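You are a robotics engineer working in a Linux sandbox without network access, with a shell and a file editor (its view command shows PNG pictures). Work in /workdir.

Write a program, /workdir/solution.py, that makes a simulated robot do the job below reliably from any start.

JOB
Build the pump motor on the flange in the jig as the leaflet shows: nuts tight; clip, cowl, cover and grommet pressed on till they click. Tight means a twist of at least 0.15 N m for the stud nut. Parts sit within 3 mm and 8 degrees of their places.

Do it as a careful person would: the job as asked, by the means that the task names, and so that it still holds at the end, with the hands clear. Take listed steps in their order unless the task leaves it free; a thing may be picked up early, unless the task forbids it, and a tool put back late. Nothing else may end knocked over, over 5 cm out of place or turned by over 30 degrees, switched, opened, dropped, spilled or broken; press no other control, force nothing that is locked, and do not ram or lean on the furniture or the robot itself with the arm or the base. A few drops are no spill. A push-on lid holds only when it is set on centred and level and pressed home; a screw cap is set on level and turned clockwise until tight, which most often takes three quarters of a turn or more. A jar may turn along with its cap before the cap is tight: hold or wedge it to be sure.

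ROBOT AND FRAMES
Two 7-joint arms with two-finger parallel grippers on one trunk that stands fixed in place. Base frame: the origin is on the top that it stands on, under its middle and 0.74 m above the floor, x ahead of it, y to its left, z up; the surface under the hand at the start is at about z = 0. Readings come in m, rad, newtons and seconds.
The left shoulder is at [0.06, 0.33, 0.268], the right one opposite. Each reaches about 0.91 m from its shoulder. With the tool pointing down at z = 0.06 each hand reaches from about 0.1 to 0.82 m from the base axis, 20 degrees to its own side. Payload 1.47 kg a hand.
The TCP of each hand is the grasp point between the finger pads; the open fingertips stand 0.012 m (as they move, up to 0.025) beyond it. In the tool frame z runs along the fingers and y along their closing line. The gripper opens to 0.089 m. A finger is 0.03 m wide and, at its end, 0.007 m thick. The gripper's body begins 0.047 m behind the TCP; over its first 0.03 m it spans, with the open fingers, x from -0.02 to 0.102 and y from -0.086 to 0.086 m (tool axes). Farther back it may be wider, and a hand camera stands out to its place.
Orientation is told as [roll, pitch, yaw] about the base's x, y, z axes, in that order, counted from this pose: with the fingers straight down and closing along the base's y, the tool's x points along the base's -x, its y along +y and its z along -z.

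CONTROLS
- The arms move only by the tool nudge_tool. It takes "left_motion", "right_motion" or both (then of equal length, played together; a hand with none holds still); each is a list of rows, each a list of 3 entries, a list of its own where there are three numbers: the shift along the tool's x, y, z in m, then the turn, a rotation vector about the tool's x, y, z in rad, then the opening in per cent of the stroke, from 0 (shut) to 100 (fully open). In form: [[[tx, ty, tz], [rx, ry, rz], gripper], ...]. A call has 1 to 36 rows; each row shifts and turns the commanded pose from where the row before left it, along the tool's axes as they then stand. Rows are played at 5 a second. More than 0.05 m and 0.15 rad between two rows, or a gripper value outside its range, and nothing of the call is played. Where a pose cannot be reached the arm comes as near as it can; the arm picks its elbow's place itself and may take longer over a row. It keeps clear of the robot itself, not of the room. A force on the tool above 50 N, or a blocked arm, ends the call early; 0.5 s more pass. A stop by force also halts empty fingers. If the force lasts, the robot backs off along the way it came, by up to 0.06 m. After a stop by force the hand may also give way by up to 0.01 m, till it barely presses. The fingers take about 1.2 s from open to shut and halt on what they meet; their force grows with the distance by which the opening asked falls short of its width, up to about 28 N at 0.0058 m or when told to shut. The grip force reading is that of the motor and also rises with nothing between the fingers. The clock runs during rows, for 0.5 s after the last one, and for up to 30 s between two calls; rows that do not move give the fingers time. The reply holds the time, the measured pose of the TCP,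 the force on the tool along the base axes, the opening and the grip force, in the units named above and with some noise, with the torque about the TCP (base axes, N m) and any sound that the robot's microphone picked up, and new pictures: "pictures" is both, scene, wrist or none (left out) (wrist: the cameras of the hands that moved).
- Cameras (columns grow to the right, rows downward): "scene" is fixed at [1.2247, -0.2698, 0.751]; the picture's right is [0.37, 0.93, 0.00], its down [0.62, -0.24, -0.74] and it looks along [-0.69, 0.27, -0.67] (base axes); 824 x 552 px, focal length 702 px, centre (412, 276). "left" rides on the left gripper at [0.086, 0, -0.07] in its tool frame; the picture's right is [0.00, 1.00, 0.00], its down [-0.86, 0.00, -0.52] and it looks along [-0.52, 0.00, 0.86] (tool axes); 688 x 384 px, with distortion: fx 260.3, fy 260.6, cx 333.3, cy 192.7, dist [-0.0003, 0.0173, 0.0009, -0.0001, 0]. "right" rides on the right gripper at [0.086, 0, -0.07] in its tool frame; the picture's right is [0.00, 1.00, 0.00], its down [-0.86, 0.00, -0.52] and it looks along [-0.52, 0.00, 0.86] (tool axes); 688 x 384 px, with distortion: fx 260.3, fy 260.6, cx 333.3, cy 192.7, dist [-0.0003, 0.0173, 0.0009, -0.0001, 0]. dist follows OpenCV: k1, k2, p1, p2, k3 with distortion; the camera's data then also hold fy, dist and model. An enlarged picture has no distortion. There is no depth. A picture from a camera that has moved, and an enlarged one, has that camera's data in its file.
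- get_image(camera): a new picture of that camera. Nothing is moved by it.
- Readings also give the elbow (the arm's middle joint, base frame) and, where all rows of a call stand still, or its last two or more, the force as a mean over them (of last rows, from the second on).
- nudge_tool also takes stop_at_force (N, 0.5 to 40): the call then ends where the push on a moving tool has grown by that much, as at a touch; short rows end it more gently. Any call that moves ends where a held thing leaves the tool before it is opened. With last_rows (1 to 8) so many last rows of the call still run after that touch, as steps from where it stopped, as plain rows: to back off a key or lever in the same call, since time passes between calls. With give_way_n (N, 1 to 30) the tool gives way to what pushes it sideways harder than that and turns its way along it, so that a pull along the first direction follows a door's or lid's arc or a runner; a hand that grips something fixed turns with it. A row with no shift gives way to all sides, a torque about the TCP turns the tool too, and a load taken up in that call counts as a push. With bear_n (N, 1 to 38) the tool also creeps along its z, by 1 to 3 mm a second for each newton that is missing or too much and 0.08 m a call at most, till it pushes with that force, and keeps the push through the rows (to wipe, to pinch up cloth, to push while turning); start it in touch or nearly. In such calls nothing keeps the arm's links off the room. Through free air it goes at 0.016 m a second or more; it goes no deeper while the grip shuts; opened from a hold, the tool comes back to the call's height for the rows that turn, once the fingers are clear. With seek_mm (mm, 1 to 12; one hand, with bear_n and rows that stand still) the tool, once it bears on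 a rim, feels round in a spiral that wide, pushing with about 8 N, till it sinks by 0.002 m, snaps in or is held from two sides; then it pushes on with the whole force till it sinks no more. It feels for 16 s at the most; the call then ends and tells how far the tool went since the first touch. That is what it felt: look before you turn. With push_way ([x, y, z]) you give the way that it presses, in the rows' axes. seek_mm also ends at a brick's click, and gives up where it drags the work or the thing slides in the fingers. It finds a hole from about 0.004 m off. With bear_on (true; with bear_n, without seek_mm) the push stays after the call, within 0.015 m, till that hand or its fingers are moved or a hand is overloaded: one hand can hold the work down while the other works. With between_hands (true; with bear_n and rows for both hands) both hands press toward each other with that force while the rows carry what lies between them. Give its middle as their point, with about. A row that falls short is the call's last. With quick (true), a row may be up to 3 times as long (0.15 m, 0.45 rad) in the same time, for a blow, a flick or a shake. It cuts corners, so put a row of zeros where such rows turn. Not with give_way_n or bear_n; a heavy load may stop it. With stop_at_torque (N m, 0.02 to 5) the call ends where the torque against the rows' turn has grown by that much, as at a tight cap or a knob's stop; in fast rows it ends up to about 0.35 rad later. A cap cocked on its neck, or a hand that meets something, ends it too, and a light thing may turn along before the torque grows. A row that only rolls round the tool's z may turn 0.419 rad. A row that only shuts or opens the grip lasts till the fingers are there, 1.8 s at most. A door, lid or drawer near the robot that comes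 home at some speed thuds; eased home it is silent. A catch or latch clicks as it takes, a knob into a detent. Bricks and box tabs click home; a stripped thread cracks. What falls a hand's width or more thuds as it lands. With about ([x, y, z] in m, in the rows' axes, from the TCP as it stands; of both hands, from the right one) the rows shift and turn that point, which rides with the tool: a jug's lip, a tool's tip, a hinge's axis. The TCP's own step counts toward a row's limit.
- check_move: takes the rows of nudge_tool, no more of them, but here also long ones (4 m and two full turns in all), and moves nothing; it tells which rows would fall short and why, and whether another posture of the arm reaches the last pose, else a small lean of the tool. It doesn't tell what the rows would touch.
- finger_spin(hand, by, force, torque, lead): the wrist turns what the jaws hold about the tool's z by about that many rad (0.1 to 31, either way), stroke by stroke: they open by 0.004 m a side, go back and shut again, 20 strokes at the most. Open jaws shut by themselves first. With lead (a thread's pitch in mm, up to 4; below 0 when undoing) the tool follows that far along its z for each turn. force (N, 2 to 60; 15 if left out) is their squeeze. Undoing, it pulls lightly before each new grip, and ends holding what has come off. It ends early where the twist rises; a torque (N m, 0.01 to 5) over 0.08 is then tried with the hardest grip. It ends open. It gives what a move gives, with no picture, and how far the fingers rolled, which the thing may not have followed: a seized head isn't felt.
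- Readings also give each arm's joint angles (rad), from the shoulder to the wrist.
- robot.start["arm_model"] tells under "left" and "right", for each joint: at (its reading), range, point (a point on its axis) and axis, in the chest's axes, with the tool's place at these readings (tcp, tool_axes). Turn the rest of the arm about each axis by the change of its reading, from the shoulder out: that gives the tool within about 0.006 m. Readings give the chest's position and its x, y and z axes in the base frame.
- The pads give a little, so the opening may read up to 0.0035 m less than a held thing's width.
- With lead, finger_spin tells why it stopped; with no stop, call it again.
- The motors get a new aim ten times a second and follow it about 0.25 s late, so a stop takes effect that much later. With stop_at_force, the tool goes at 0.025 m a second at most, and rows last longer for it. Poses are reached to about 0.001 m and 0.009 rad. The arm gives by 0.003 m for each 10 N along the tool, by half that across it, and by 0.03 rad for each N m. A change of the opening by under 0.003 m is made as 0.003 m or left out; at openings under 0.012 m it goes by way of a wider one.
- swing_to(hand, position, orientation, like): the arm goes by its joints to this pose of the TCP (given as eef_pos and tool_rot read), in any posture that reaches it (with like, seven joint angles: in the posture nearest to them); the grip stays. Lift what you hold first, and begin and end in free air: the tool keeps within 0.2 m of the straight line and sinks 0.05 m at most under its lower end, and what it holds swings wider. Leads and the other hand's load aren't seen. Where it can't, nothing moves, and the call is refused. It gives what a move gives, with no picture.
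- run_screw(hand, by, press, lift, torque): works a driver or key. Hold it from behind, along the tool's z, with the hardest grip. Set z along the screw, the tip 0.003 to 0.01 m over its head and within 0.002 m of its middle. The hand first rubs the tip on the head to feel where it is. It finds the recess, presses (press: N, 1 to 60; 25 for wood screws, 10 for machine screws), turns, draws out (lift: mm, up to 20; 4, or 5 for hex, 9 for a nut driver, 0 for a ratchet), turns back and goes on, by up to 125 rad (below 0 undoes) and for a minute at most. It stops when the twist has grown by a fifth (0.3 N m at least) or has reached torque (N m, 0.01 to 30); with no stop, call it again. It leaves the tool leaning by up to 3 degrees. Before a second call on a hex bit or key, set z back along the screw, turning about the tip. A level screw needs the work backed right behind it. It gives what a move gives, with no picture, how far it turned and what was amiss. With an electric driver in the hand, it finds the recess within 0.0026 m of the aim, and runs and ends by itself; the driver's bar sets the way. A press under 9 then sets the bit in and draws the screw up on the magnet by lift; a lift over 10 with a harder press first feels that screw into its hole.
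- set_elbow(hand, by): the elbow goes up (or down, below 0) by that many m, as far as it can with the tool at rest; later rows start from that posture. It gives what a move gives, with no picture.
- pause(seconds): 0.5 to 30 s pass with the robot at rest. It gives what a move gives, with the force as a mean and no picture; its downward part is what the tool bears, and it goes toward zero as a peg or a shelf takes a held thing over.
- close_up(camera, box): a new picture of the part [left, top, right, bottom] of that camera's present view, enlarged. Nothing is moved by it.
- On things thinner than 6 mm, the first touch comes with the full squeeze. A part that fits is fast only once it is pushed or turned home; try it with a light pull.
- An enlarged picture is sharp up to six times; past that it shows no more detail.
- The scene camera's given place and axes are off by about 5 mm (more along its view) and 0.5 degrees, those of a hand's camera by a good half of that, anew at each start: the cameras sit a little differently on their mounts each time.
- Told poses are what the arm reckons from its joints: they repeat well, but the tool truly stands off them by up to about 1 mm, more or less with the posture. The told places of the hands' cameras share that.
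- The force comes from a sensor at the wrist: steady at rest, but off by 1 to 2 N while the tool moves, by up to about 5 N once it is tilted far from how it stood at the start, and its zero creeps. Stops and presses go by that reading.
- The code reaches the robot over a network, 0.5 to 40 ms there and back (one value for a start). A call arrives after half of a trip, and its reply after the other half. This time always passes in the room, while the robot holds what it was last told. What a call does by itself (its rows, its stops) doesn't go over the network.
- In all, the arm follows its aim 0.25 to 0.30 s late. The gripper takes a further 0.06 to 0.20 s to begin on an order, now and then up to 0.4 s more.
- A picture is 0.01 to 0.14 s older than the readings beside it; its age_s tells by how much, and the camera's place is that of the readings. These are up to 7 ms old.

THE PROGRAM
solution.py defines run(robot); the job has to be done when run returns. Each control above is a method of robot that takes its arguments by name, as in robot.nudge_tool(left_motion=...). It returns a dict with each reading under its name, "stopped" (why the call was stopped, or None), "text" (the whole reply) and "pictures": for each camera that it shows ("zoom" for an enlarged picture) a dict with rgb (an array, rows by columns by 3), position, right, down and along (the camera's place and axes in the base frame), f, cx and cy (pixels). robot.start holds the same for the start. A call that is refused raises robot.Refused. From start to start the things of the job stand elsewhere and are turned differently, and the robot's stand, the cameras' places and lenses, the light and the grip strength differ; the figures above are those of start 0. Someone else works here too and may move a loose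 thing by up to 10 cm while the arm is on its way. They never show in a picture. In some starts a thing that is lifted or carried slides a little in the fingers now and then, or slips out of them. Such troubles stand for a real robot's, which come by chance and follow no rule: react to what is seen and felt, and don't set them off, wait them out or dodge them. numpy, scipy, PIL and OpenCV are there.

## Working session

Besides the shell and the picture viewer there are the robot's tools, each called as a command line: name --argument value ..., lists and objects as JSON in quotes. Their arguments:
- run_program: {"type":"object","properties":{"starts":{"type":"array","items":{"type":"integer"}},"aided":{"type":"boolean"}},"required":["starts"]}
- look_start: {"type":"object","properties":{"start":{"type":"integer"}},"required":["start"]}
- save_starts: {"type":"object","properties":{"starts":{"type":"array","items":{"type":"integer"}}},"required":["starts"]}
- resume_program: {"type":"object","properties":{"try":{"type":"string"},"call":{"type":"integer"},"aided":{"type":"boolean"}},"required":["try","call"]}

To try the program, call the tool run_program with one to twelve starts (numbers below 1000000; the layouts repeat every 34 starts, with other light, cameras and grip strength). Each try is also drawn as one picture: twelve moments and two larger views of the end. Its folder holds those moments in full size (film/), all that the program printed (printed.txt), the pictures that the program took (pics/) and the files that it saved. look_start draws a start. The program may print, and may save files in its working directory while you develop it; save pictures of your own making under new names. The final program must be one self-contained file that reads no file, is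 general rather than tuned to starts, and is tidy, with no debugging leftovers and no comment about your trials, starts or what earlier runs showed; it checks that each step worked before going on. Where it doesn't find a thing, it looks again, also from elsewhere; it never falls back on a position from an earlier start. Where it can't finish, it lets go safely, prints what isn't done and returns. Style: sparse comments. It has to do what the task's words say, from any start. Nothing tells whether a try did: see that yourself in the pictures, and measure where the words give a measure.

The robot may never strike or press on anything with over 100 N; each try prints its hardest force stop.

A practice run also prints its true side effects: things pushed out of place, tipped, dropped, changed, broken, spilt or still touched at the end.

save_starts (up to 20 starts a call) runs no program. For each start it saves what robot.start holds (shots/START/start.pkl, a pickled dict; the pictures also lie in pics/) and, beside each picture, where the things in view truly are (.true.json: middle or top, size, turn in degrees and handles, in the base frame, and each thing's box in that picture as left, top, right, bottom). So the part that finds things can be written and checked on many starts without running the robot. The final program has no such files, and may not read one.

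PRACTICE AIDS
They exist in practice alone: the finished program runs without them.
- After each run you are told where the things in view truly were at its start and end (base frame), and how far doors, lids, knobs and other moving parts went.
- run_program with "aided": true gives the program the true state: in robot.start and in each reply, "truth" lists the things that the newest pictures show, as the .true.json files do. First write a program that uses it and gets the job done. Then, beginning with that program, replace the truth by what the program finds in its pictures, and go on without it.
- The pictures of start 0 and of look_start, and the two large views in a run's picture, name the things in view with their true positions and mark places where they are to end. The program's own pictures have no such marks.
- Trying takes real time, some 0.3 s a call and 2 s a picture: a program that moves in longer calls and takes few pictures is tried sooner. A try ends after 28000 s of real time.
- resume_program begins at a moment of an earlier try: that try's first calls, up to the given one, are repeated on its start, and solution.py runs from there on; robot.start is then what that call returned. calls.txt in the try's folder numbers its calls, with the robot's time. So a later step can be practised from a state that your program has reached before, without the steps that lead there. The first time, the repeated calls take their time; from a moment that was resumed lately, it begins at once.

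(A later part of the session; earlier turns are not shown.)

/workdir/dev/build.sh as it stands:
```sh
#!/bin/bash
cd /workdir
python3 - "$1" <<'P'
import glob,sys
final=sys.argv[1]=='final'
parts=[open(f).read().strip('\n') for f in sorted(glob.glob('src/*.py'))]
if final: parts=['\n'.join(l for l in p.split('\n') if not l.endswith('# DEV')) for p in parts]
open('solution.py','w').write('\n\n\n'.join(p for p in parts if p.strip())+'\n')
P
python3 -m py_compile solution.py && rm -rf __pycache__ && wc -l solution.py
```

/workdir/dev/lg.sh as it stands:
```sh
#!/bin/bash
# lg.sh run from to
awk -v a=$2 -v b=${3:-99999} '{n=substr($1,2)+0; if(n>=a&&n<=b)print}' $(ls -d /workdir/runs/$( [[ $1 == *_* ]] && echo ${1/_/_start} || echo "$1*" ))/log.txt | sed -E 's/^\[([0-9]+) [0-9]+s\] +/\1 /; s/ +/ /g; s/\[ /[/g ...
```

View /workdir/pics/m.png

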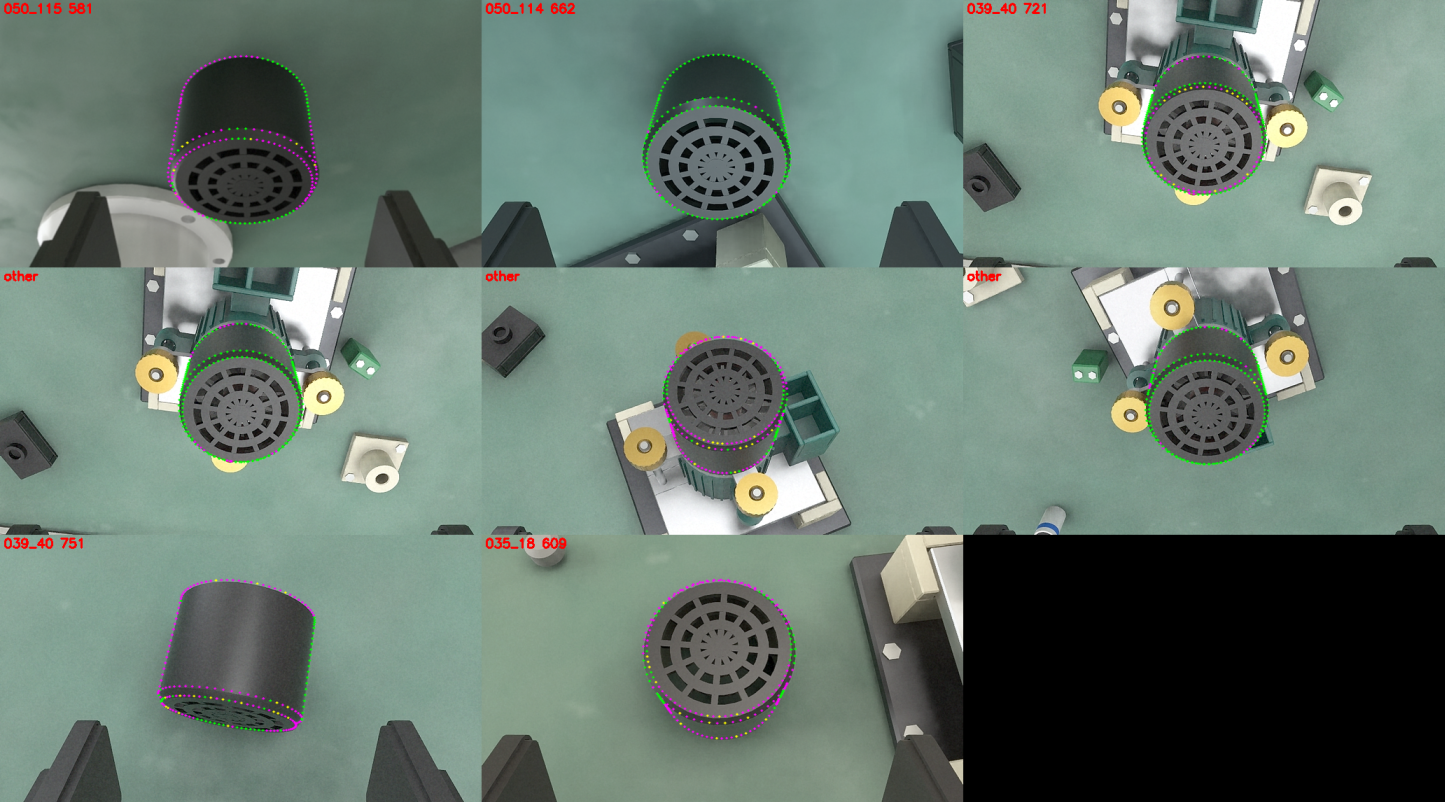

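```bash
cd /workdir && sed -i -E "s/(ring\(30, 0, count=80\)\.ring\()[0-9.]+/\128.25/" src/20_shapes.py && dev/build.sh && W=170 dev/lg.sh 050_115 570 600
```

```text
2492 solution.py
570 l t 1103.7 p [195.6 -299.1 81.7] err [0.2 0.2 -0.35] a [0. 0. 0.] F [0. 0.7 0.4] w 72.0/0N T [-0.11 0. 0.]
571 hunt cowl [(0.79, 195, -299, 18)]
572 l t 1106.3 p [221.7 -274.6 102.2] err [-0.22 -0.38 0.75] a [0.2 -0. 0.] F [-0.2 0.5 0.5] w 72.0/0N T [-0.07 -0.03 0.01]
574 r t 1108.2 p [400.5 -329.5 370.3] err [0.63 0.62 0.3] a [0.1 0. -0.] F [0.4 -1.1 -0.1] w 32.4/0N T [0.15 0.09 0.03]
575 l t 1111.2 p [181.5 -242.8 139.1] err [-0.59 0.15 0.47] a [-0.4 -0. -0.] F [0.5 0.3 0.6] w 72.0/0N T [0. 0.09 -0.05]
576 l t 1112.1 p [182. -243.7 88.3] err [-0.1 -0.73 -0.33] a [-0.1 0. -0.] F [0.4 0.2 0.] w 72.0/0N T [-0.03 0.08 -0.03]
578 r t 1113.9 p [395.9 -280. 369.9] err [-0.15 -0.68 -0.1] a [-0. 0. 0.1] F [0.6 -0.8 0.2] w 32.4/0N T [0.11 0.09 0.03]
579 l t 1115.9 p [202.7 -274.9 155.6] err [0.23 -0.16 0.06] a [0. 0.1 0.] F [0. 0.6 0.4] w 72.0/0N T [-0.08 0.03 0.01]
580 l t 1116.8 p [202.7 -275.1 105.8] err [0.2 -0.35 0.28] a [0.1 0.2 -0.] F [0.2 0.9 0.6] w 72.0/0N T [-0.09 0.05 0.01]
581 examine cowl [194.94 -299.25 17.96] score 0.45 [195.04 -299.06 23.49] lean 0.3 bottom 0.33
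581 take cowl left tilt 14.9 60 14.95 0.04
582 l t 1131.8 p [193.9 -300.7 86.] err [0.08 0.14 -0.36] a [0.3 -0.1 -0.2] F [-0.1 0.5 0.4] w 72.0/0N T [-0.08 0. 0.01]
583 confirm cowl 0.61 [195.99 -299.35 0.03] moved [1.07 -0.27 0.03] 0.0
584 l t 1132.9 p [194.9 -300.8 75.] err [-0. 0.32 0.61] a [0.1 -0.1 -0.] F [0.1 0.3 0.5] w 72.0/0N T [-0.03 0.03 0.]
585 confirm cowl 0.39 [195.88 -299.28 -0.07] moved [-0.11 0.07 -0.11] 0.0
586 l t 1133.8 p [194.8 -301.8 73.9] err [0.01 -0.74 -0.39] a [-0.2 0.2 -0.1] F [0.2 0.8 0.5] w 72.0/0N T [-0.12 0.04 0.01]
587 l t 1135.6 p [195.1 -300.2 42.5] err [0.31 0.86 -0.52] a [0.3 -0. -0.1] F [0.3 0.3 0.5] w 72.0/0N T [-0.04 0.05 0.]
588 l t 1137.5 p [195. -300.3 42.7] err [0.21 0.76 -0.32] a [0.3 -0.1 -0.1] F [-0.5 0.2 0.7] w 59.7/28N T [-0.05 -0.02 0.02]
589 held cowl 0.61 0 [0.24 0.45 -0.01] [-0. -0. 0.]
590 l t 1138.9 p [195. -301.4 55.3] err [0.21 -0.34 0.28] a [0.3 -0.1 -0.1] F [-0.2 0.5 0.1] w 59.7/28N T [-0.08 -0.03 0.02]
591 l t 1139.7 p [195. -300.7 62.8] err [0.21 0.36 -0.22] a [0.3 -0.1 -0.1] F [0. 0.5 0.1] w 59.7/28N T [-0.07 0.02 0.01]
592 held cowl 0.79 0 [0.05 0.1 0.01] [-0.21 -0.06 -0.06]
592 slide 1.23 swing 0.25
593 l t 1140.9 p [194.3 -300.4 98.] err [-0.49 0.66 -0.58] a [0.3 -0.1 -0.1] F [0.1 0.5 0.2] w 59.7/28N T [-0.07 0.01 0.01]
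593 insert cowl camera 119.92 merit 6.47
594 l t 1142.9 p [390.4 -138.9 98.1] err [-0.33 -0.53 0.1] a [0.2 -0.1 -0.] F [-0.4 0.7 -0.1] w 59.7/28N T [-0.12 -0.05 0.]
595 l t 1146.1 p [499.6 -49.2 213.] err [0.19 0.89 -0.35] a [-0.2 0.1 -0.2] F [0. 0.7 0.1] w 59.7/27N T [-0.1 0.01 0.]
596 jig 0.65 [0.14 0.35 -0.48] -0.03
597 held cowl 0.83 0 [0.01 0.12 -0.34] [0.07 -0.13 0.02]
597 slide 1.38 swing 0.11
598 l t 1147.2 p [499.6 -49.5 193.5] err [-0.09 0.14 -0.04] a [-0. 0.1 -0.1] F [0.1 0.6 0.3] w 59.7/28N T [-0.08 0.04 -0.01]
599 l t 1152.1 p [500. -50. 151.9] err [0.31 -0.36 2.36] a [-0.1 0.1 0.3] F [-0.4 0.6 3.3] w 59.7/28N T [0. 0.06 0.]
599 lowered 0 [-0.21 0.42 110.36] release 108
600 l t 1153.3 p [500. -49.6 150.] err [0.31 0.04 0.46] a [-0.1 0.1 0.3] F [-0.2 0.6 0.5] w 63.9/0N T [-0.08 0. 0.]
```

```bash
cd /workdir && cat dev/t20.py && cat dev/t7.py && cat src/70_grips.py
```

```text
from fake import *
c=world(3); c.loose=[]
for h in c.hands: h.calibrated=True
c.activate(c.hands[1],c.jig.place)
rng=np.random.default_rng(0)
for name,lean in (('nut',90),('nut',180),('nut',60),('clip',90),('clip',180),('spacer',90),('bearing',90),('seal',90),('grommet',90),('grommet',180),('fan',180),('fan',90),('capacitor',90),('connector',90),('cover',90),('cover',180),('cowl',90),('cowl',180),('shield',180),('rotor',90)):
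    p=centred(name,np.array([.54,-.05,.05]),turn((0,0,.7))@turn((np.radians(lean),0,0))); p.pose=shifted(p.pose,-p.bottom*UP); c.loose=[p]
    r=shift_option(c,p)
    if not r: print(name,lean,'NONE'); continue
    w=r.grip.width*MM
    poses,cost=resting(p,r.hold[None],w); T=Thing(name,poses[0]@inverse(r.hold))
    holds=np.array([stepped(r.hold,rng.normal(0,1,6)*(.0007,.0005,.0007,0,.01,.01)) for _ in range(200)])
    P,C=resting(p,holds,w,*([.002] if len(sys.argv)>1 else [])); L=np.array([np.degrees(lean_of(a@inverse(b))) for a,b in zip(P,holds)]); L[~np.isfinite(C)]=999
    print(name,lean,'tilt %.0f'%np.degrees(np.pi-lean_of(r.pose)),'-> lean %.0f drop %.1f tool %.0f'%(np.degrees(lean_of(T.pose)),T.bottom/MM,np.degrees(np.pi-lean_of(poses[0]))),dict(zip(*[x.tolist() for x in np.unique((L/4).round()*4,return_counts=True)])),flush=True)
from fake import *
for i in map(int,sys.argv[1:]):
    c=world(i); b=Builder(c); out=[]; t=time.time()
    for h in c.hands: h.calibrated=True
    try:
        c.activate(c.hands[0],c.jig.place); c.activate(c.hands[1],c.jig.place)
        for st in STEPS:
            if st.label.startswith('tight'): continue
            ps=sorted([p for p in c.loose if p.name==st.name],key=lambda p:norm(p.place-c.jig.place))
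            if not ps: out.append(st.name+':none'); c.built.append(Thing(st.name,b.seat(st))); continue
            p=ps[0]; t1=time.time(); r=b.plan(st,p)
            if not r:
                got=shift_option(c,p)
                if got: out.append(f'{st.name}:move{p.place[:2].round(2)} t%.0f w%.0f/%.0f'%(np.degrees(np.pi-lean_of(got.pose)),got.grip.width,got.grip.tip))
                else: out.append(f'{st.name}:NO{p.place[:2].round(2)}')
                r=got
            else:
                tl=np.degrees(np.pi-lean_of(r.pose))
                if tl>1: out.append('%s t%.0f'%(st.name,tl))
            if time.time()-t1>8: out.append('%s slow %.0f'%(st.name,time.time()-t1))
            if r:
                h=r.hand
                try:
                    c.activate(h,p.place); h.grip(r.opening); h.travel(r.joints)
                    h.move(r.pose); h.grip(r.grip.width*MM); h.held,h.hold,h.width=p,inverse(h.pose)@p.pose,h.opening; h.asked=0; b.taken=r
                    heed=h.heed
                    def hd(reply,h=h):
                        c.readings=reply; reply[h.side+'_opening']=h.width if h.held else reply[h.side+'_opening']
                        if h.held: h.held.pose=h.pose@h.hold
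                    h.heed=hd
                    h.rise(0.02); b.withdraw(h)
                    pr=b.place_option(h,st,p,r.grip,inverse(h.hold))
                    if pr:
                        n=c.robot.n; mv=h.move; used=[]
                        h.move=lambda *a,**k:(used.append(len(a)),mv(*a,**k))
                        z=h.pose[2,3]; b.bring(pr,b.line_up(st,st.entry+22)@pr.hold); del h.move
                        if used[0]==1 and pr.pose[2,3]+pr.rise-z>.03: out.append(st.name+':direct')
                        h.move(pr.pose)
                    h.held=None; h.asked=h.opening; p.pose=b.seat(st)
                    if pr:
                        op,tip=(.033,.009) if st.name=='nut' else (st.span*MM,p.shape.height)
                        b.come_over(h,st,p,op,tip)
                    b.withdraw(h)
                except Trouble as e: out.append(f"{st.name}:{e} {__import__('traceback').extract_tb(e.__traceback__)[1].name} held={bool(h.held)} {h.joints.round(2)}->{h.shunned[-1].round(2)}"); h.held=None; h.shunned.clear()
            c.loose.remove(p); p.pose=b.seat(st); c.built.append(p)
    except Trouble as e: out.append(str(e))
    print(i,'%.0fs'%(time.time()-t),c.robot.n,out,flush=True)
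# ---------------------------------------------------------------- choosing grips

TILTS = (0, 0.26, -0.26, 0.52, -0.5, 0.78, 0.95)
ELBOWS = (0, 0.6, -0.6)
ACROSS_X, ACROSS_Y = np.array([0.5, 1.5]) * np.pi, np.array([0, 1]) * np.pi


@dataclass
class Grip:
    """The part's width there, the fingertips' height over its foot, their place along its y and the opening asked, in mm."""
    width: float
    tip: float
    sides: tuple = tuple(ALL_ROUND)
    y: float = 0
    merit: float = 0
    shut: float = 0


GRIPS = {
    "bearing": [Grip(26, 3)],
    "stator": [Grip(45, 14, [np.pi / 2], -52, 6), Grip(45, 16, [-np.pi / 2], -50, 3), Grip(62, 49.5, ACROSS_Y, merit=-1),
               Grip(62, 16, np.radians([50, 130, -50, -130]), merit=-3)],
    "rotor": [Grip(9.6, 104)],
    "spacer": [Grip(18, 2)],
    "shield": [Grip(54.4, 12.8)],
    "nut": [Grip(22.2, 9)],
    "seal": [Grip(20, 2, shut=16.5)],
    "fan": [Grip(48.5, 1.8)],
    "clip": [Grip(18, 3)],
    "cowl": [Grip(60, 20)],
    "capacitor": [Grip(20.5, 24)],
    "connector": [Grip(14, 22, ACROSS_X), Grip(20, 20, ACROSS_Y)],
    "cover": [Grip(51.2, 5, ACROSS_X), Grip(33, 5, ACROSS_Y)],
    "grommet": [Grip(18, 6.5)],
}
# For parts that lie anyhow; the height is that at which the pads meet them.
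WAISTS = {name: [replace(grip, tip=SHAPES[name].height / 2 / MM) for grip in grips] for name, grips in GRIPS.items()} | {
    "stator": [Grip(62, 30), Grip(62, 14, merit=-1), Grip(62, 48, merit=-1)],
    "rotor": [Grip(32.4, 59), Grip(9.6, 96, merit=-3)],
    "shield": [Grip(60, 9)],
    "nut": [Grip(22.2, 9), Grip(22.2, 7, merit=-1)],
}


def hold_pose(width, tip, yaw, tilt):
    """The tool's pose in a part's frame, with the pads' lowest point at the height tip."""
    axes = tool_pose((0, 0, 0), yaw, tilt)[:3, :3]
    corner, touch = (axes @ (-0.011 * share, 0, fingertip(width) - 0.005) for share in (np.sign(tilt), np.clip(tilt / 0.45, -1, 1)))
    return frame((-touch[0], -touch[1], tip + 0.005 - corner[2]), axes)


def above(pose, rise, aside=0.0):
    """The pose raised, and drawn aside the way the tool leans."""
    return shifted(pose, rise * UP - aside * pose[:3, 2] * (1, 1, 0))


def clearance(poses, opening, things, rise=0.0, aside=0.0):
    """How near the gripper comes to the things at each pose and on the way up from it."""
    lifts = np.linspace(0, rise, int(np.ceil((rise + aside) / 0.02)) + 1)
    poses = np.array([above(pose, lift, np.interp(lift, (0.02, max(rise, 0.03)), (0, aside))) for pose in poses for lift in lifts])
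    return gap(placed(gripper_balls(opening), poses), things).reshape(-1, len(lifts)).min(1)


@dataclass
class Reach:
    """A way for a hand to get at a part, or to put one down."""
    hand: Hand
    hold: np.ndarray
    grip: Grip
    opening: float
    pose: np.ndarray
    rise: float
    joints: np.ndarray
    merit: float
    aside: float = 0


def best(options):
    return max(options, key=lambda option: option.merit, default=None)


def approaches(hand, poses, opening, rises, aside=0.0, elbow=0.0):
    """For each pose the least of its rises from which the arm can come down, the posture there and its ease."""
    poses, rises = np.array(poses), np.broadcast_to(rises, (len(poses), np.shape(rises)[-1]))
    low, good = hand.postures(poses, elbow)
    good[good] = hand.room(low[good], opening, fingers=False) > 0.004
    chosen, joints = np.full(len(poses), np.nan), low.copy()
    for rise in rises.T:
        left = np.nonzero(good & np.isnan(chosen))[0]
        if len(left):
            high, reached = hand.arm.solve(np.array([above(poses[i], rise[i], aside) for i in left]), low[left])
            fine = reached & (np.abs(high - low[left]).max(1) < 1) & (hand.room(high, opening) > 0.012)
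            for share in (0.33, 0.67):
                fine[fine] = hand.room((low[left] * share + high * (1 - share))[fine], opening, fingers=False) > 0.004
            chosen[left[fine]], joints[left[fine]] = rise[left[fine]], high[fine]
    return chosen, joints, np.minimum(np.minimum(hand.arm.slack(low), hand.arm.slack(joints)), 0.4)


def lowest(poses, opening):
    """The height of the gripper's lowest point at each pose."""
    balls, heights = gripper_balls(opening), np.array(poses)[:, 2]
    return (heights[:, :3] @ balls[:, :3].T - balls[:, 3]).min(1) + heights[:, 3]


def pick_options(cell, hand, part, grip, holds, elbow=0.0):
    """Those of the holds with which the hand can take the part where it is."""
    others, width, poses = cell.everything(part), grip.width * MM, part.pose @ np.array(holds)
    untried, options = clearance(poses, width + 0.001, [part]) > -0.0002, []
    for pose in hand.failed:
        untried &= (norm(poses[:, :3, 3] - pose[:3, 3]) > 0.012) | (norm(turn_vector(poses[:, :3, :3] @ pose[:3, :3].T)) > 0.45)
    for spare, aside in ((0.012, 0), (0.006, 0), (0.006, 0.06)):
        if aside and options:
            break
        least = max(cell.clutter, part.top) + 0.02 - lowest(poses, width + spare)
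        rises, joints, ease = approaches(hand, poses, width + spare, least[:, None] + (0, 0.03, 0.07, 0.12), aside, elbow)
        for i in np.nonzero(untried & np.isfinite(rises))[0]:
            free = clearance(poses[[i]], width + spare, others, rises[i], aside)[0]
            if free > spare / 6 and clearance(poses[[i]], width + spare, [part], rises[i], aside)[0] > 0.0015:
                seen = in_sight(hand, [above(poses[i], 0.03)], part.middle, others)[0]
                merit = min(free, 0.012) / 0.006 + 2 * ease[i] + 3 * seen - 8 * (rises[i] - least[i]) + 100 * spare + grip.merit
                options.append(Reach(hand, holds[i], grip, width + spare, poses[i], rises[i], joints[i], merit, aside))
                untried[i] = False
    return options


def upright_holds(grip, tilt):
    return [level(y=grip.y * MM) @ hold_pose(grip.width * MM, grip.tip * MM, side, tilt) for side in grip.sides]


def resting(part, holds, width, fall=0.003):
    """For each hold, the tool's pose over a spot where it lets the part go as upright as it can, and how far from upright that is."""
    hull = part.shape.hull
    foot = np.abs(hull[hull[:, 2] < 0.0005, :2]).max(0).min()
    sway = 0.6 * np.arctan2(foot, part.shape.height / 2)
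    axes = holds[:, :3, 1] * np.where((np.cross(UP, holds[:, :3, 2]) * holds[:, :3, 1]).sum(1) < 0, -1, 1)[:, None]
    poses, leans = holds.copy(), np.full(len(holds), np.inf)
    for lean in (np.pi, 2.3, np.pi / 2, 1.35, sway, sway / 2, 0):
        swings = Rotation.from_rotvec(lean * axes).as_matrix()
        trial = holds.copy()
        trial[:, :3] = swings @ holds[:, :3]
        trial[:, 2, 3] -= (swings[:, 2] @ hull.T).min(1)
        drop = np.maximum(0.0008 - lowest(trial, width), 0)
        trial[:, 2, 3] += drop
        cost = lean + 30 * drop + 100 * np.maximum(drop - 0.003, 0)
        fine = (drop < fall + 0.004 * (lean > 1)) & (trial[:, 2, 2] < -0.4) & (cost < leans)
        poses[fine], leans[fine] = trial[fine], cost[fine]
    return poses, leans


def any_holds(part, grip):
    """Holds round the part's waist that suit the way it lies, with their merits: the more upright they can set it down, the better."""
    width = grip.width * MM
    uphill = 0 if part.name in PERIODS else heading(part.pose[2, :3])
    aims = np.array([tool_pose((0, 0, grip.tip * MM), side + uphill, tilt)
                     for side in grip.sides for tilt in np.arange(-24, 24) * np.pi / 24])
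    slopes = (part.pose @ aims)[:, 2]
    aims = aims[(slopes[:, 2] < -0.42) & (np.abs(slopes[:, 1]) < 0.45)]
    offsets = grid((-0.009, -0.004, 0, 0.004, 0.009), (-0.0015, 0.0005, 0.003, 0.006, 0.012))
    holds = (aims[:, None] @ np.array([frame((x, 0, deep - fingertip(width))) for x, deep in offsets])).reshape(-1, 4, 4)
    poses, (rests, leans) = part.pose @ holds, resting(part, holds, width)
    merits = np.tile(np.minimum(60 * offsets[:, 1], 1000 * offsets[:, 1] - 2.8) - 80 * np.abs(offsets[:, 0]), len(aims))
    merits += grip.merit - 4 * leans + 1.2 * (-poses[:, 2, 2] - rests[:, 2, 2]) - 2 * np.abs(poses[:, 2, 1])
    merits[lowest(poses, width) < 0.001] = -np.inf
    return holds[np.isfinite(merits)], merits[np.isfinite(merits)]


def free_spots(cell, hand, part):
    """Places on the bench with room all round and within easy reach, the best first."""
    spots = grid(np.arange(0.2, 0.66, 0.025), np.arange(-0.325, 0.33, 0.025), (0,))
    spots = spots[cell.before_wall(spots)]
    free = np.min([thing.distance(spots + 0.01 * UP) for thing in cell.everything(part)], 0) - part.size
    stretch = np.abs(norm((spots - hand.arm.shoulder)[:, :2]) - 0.45)
    merit = np.minimum(free, 0.07) / 0.015 - norm((spots - part.place)[:, :2]) / 0.15 - (stretch / 0.12) ** 2
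    chosen = []
    for spot in spots[free > 0.02][np.argsort(-merit[free > 0.02])]:
        if len(chosen) < 8 and all(norm(spot - other) > 0.06 for other in chosen):
            chosen.append(spot)
    return chosen


def rest_option(cell, hand, part, grip, hold):
    """A way to set the part, held so, down on a free spot."""
    others, opening, heights = cell.everything(part), grip.width * MM + 0.012, cell.clutter + np.array([0.02, 0.05, 0.1])
    rests, leans = resting(part, hold[None], grip.width * MM, 0.0045)
    for spot in free_spots(cell, hand, part) if np.isfinite(leans[0]) else []:
        poses = np.array([level(*spot, yaw) @ rests[0] for yaw in ALL_ROUND[::2]])
        rises, joints, ease = approaches(hand, poses, opening, heights)
        if leans[0] > 1:
            # A part left lying should offer its top to the next grip.
            nexts = [tool_pose(spot + 0.03 * UP, heading(-pose[:3, :3] @ hold[2, :3]), 0.8) for pose in poses]
            ease += np.isfinite(approaches(hand, nexts, opening, heights)[0])
        options = []
        for i in np.nonzero(np.isfinite(rises))[0]:
            free = clearance(poses[[i]], opening, others, rises[i])[0]
            if free > 0.006:
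                merit = min(free, 0.03) / 0.015 + 4 * ease[i] - 0.5 * np.abs(joints[i] - hand.joints).max()
                options.append(Reach(hand, hold, grip, opening, poses[i], rises[i], joints[i], merit))
        if options:
            return best(options)
    return None


def shift_option(cell, part):
    """A way to take a part, however it lies, and to set it down on a free spot."""
    batches = []
    for grip in WAISTS[part.name]:
        holds, merits = any_holds(part, grip)
        for rank in np.unique(np.floor(merits)):
            chosen = cell.chance.permutation(np.nonzero(np.floor(merits) == rank)[0])[:200]
            batches.append((rank, grip, holds[chosen]))
    if part.stands:
        batches += [(99 - i, grip, upright_holds(grip, tilt)) for i, tilt in enumerate(TILTS) for grip in GRIPS[part.name]]
    batches.sort(key=first, reverse=True)
    for elbow, (_, grip, holds), hand in product(ELBOWS, batches, cell.ready()):
        with cell.other_parked(hand, part.place):
            options = sorted(pick_options(cell, hand, part, grip, holds, elbow), key=lambda option: -option.merit)
            for option in options[:4]:
                if rest_option(cell, hand, part, grip, option.hold):
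                    return option
    return None
```

```bash
cd /workdir/dev && (timeout 550 python3 t20.py > /tmp/t20.txt 2>&1 &) ; timeout 550 python3 t7.py 31 3 22 2>&1 | grep -E "^[0-9]+ [0-9]+s"; sleep 5; cat /tmp/t20.txt | grep -v "^[0-9]* [lr] t"
```

```text
31 33s 72 ['shield:move[0.92 0.2 ] t45 w54/13', 'shield slow 11', 'connector t15', 'cover t15', 'grommet:none']
3 22s 66 ['bearing t15', 'nut t15', 'cowl t15', 'grommet:none']
22 25s 72 ['spacer:move[0.43 0.04] t45 w18/2', 'cover t15', 'grommet:none']
nut 90 tilt 38 -> lean 14 drop 0.3 tool 39 {0.0: 8, 12.0: 192}
nut 180 tilt 60 -> lean 90 drop 2.8 tool 30 {76.0: 6, 88.0: 194}
nut 60 tilt 37 -> lean 0 drop -0.0 tool 22 {0.0: 200}
clip 90 tilt 60 -> lean 17 drop 0.1 tool 13 {16.0: 200}
clip 180 tilt 45 -> lean 132 drop 0.0 tool 3 {132.0: 200}
spacer 90 tilt 38 -> lean 40 drop 0.0 tool 13 {20.0: 2, 40.0: 198}
bearing 90 tilt 38 -> lean 22 drop 0.9 tool 31 {20.0: 198, 44.0: 2}
seal 90 tilt 45 -> lean 20 drop 2.9 tool 25 {20.0: 89, 40.0: 111}
grommet 90 tilt 60 -> lean 9 drop 2.5 tool 21 {8.0: 146, 16.0: 54}
grommet 180 tilt 15 -> lean 132 drop 0.0 tool 33 {132.0: 200}
fan 180 tilt 38 -> lean 77 drop -0.0 tool 65 {76.0: 198, 88.0: 2}
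fan 90 tilt 52 -> lean 0 drop 2.1 tool 38 {0.0: 164, 24.0: 36}
capacitor 90 tilt 30 -> lean 0 drop 0.4 tool 60 {0.0: 200}
connector 90 tilt 60 -> lean 0 drop -0.0 tool 30 {0.0: 200}
cover 90 tilt 30 -> lean 0 drop -0.0 tool 60 {0.0: 200}
cover 180 tilt 60 -> lean 77 drop 0.0 tool 43 {76.0: 200}
cowl 90 tilt 52 -> lean 0 drop -0.0 tool 38 {0.0: 200}
cowl 180 tilt 45 -> lean 77 drop -0.0 tool 58 {76.0: 200}
shield 180 tilt 38 -> lean 77 drop -0.0 tool 65 {76.0: 198, 88.0: 2}
rotor 90 tilt 60 -> lean 0 drop -0.0 tool 30 {0.0: 200}
```

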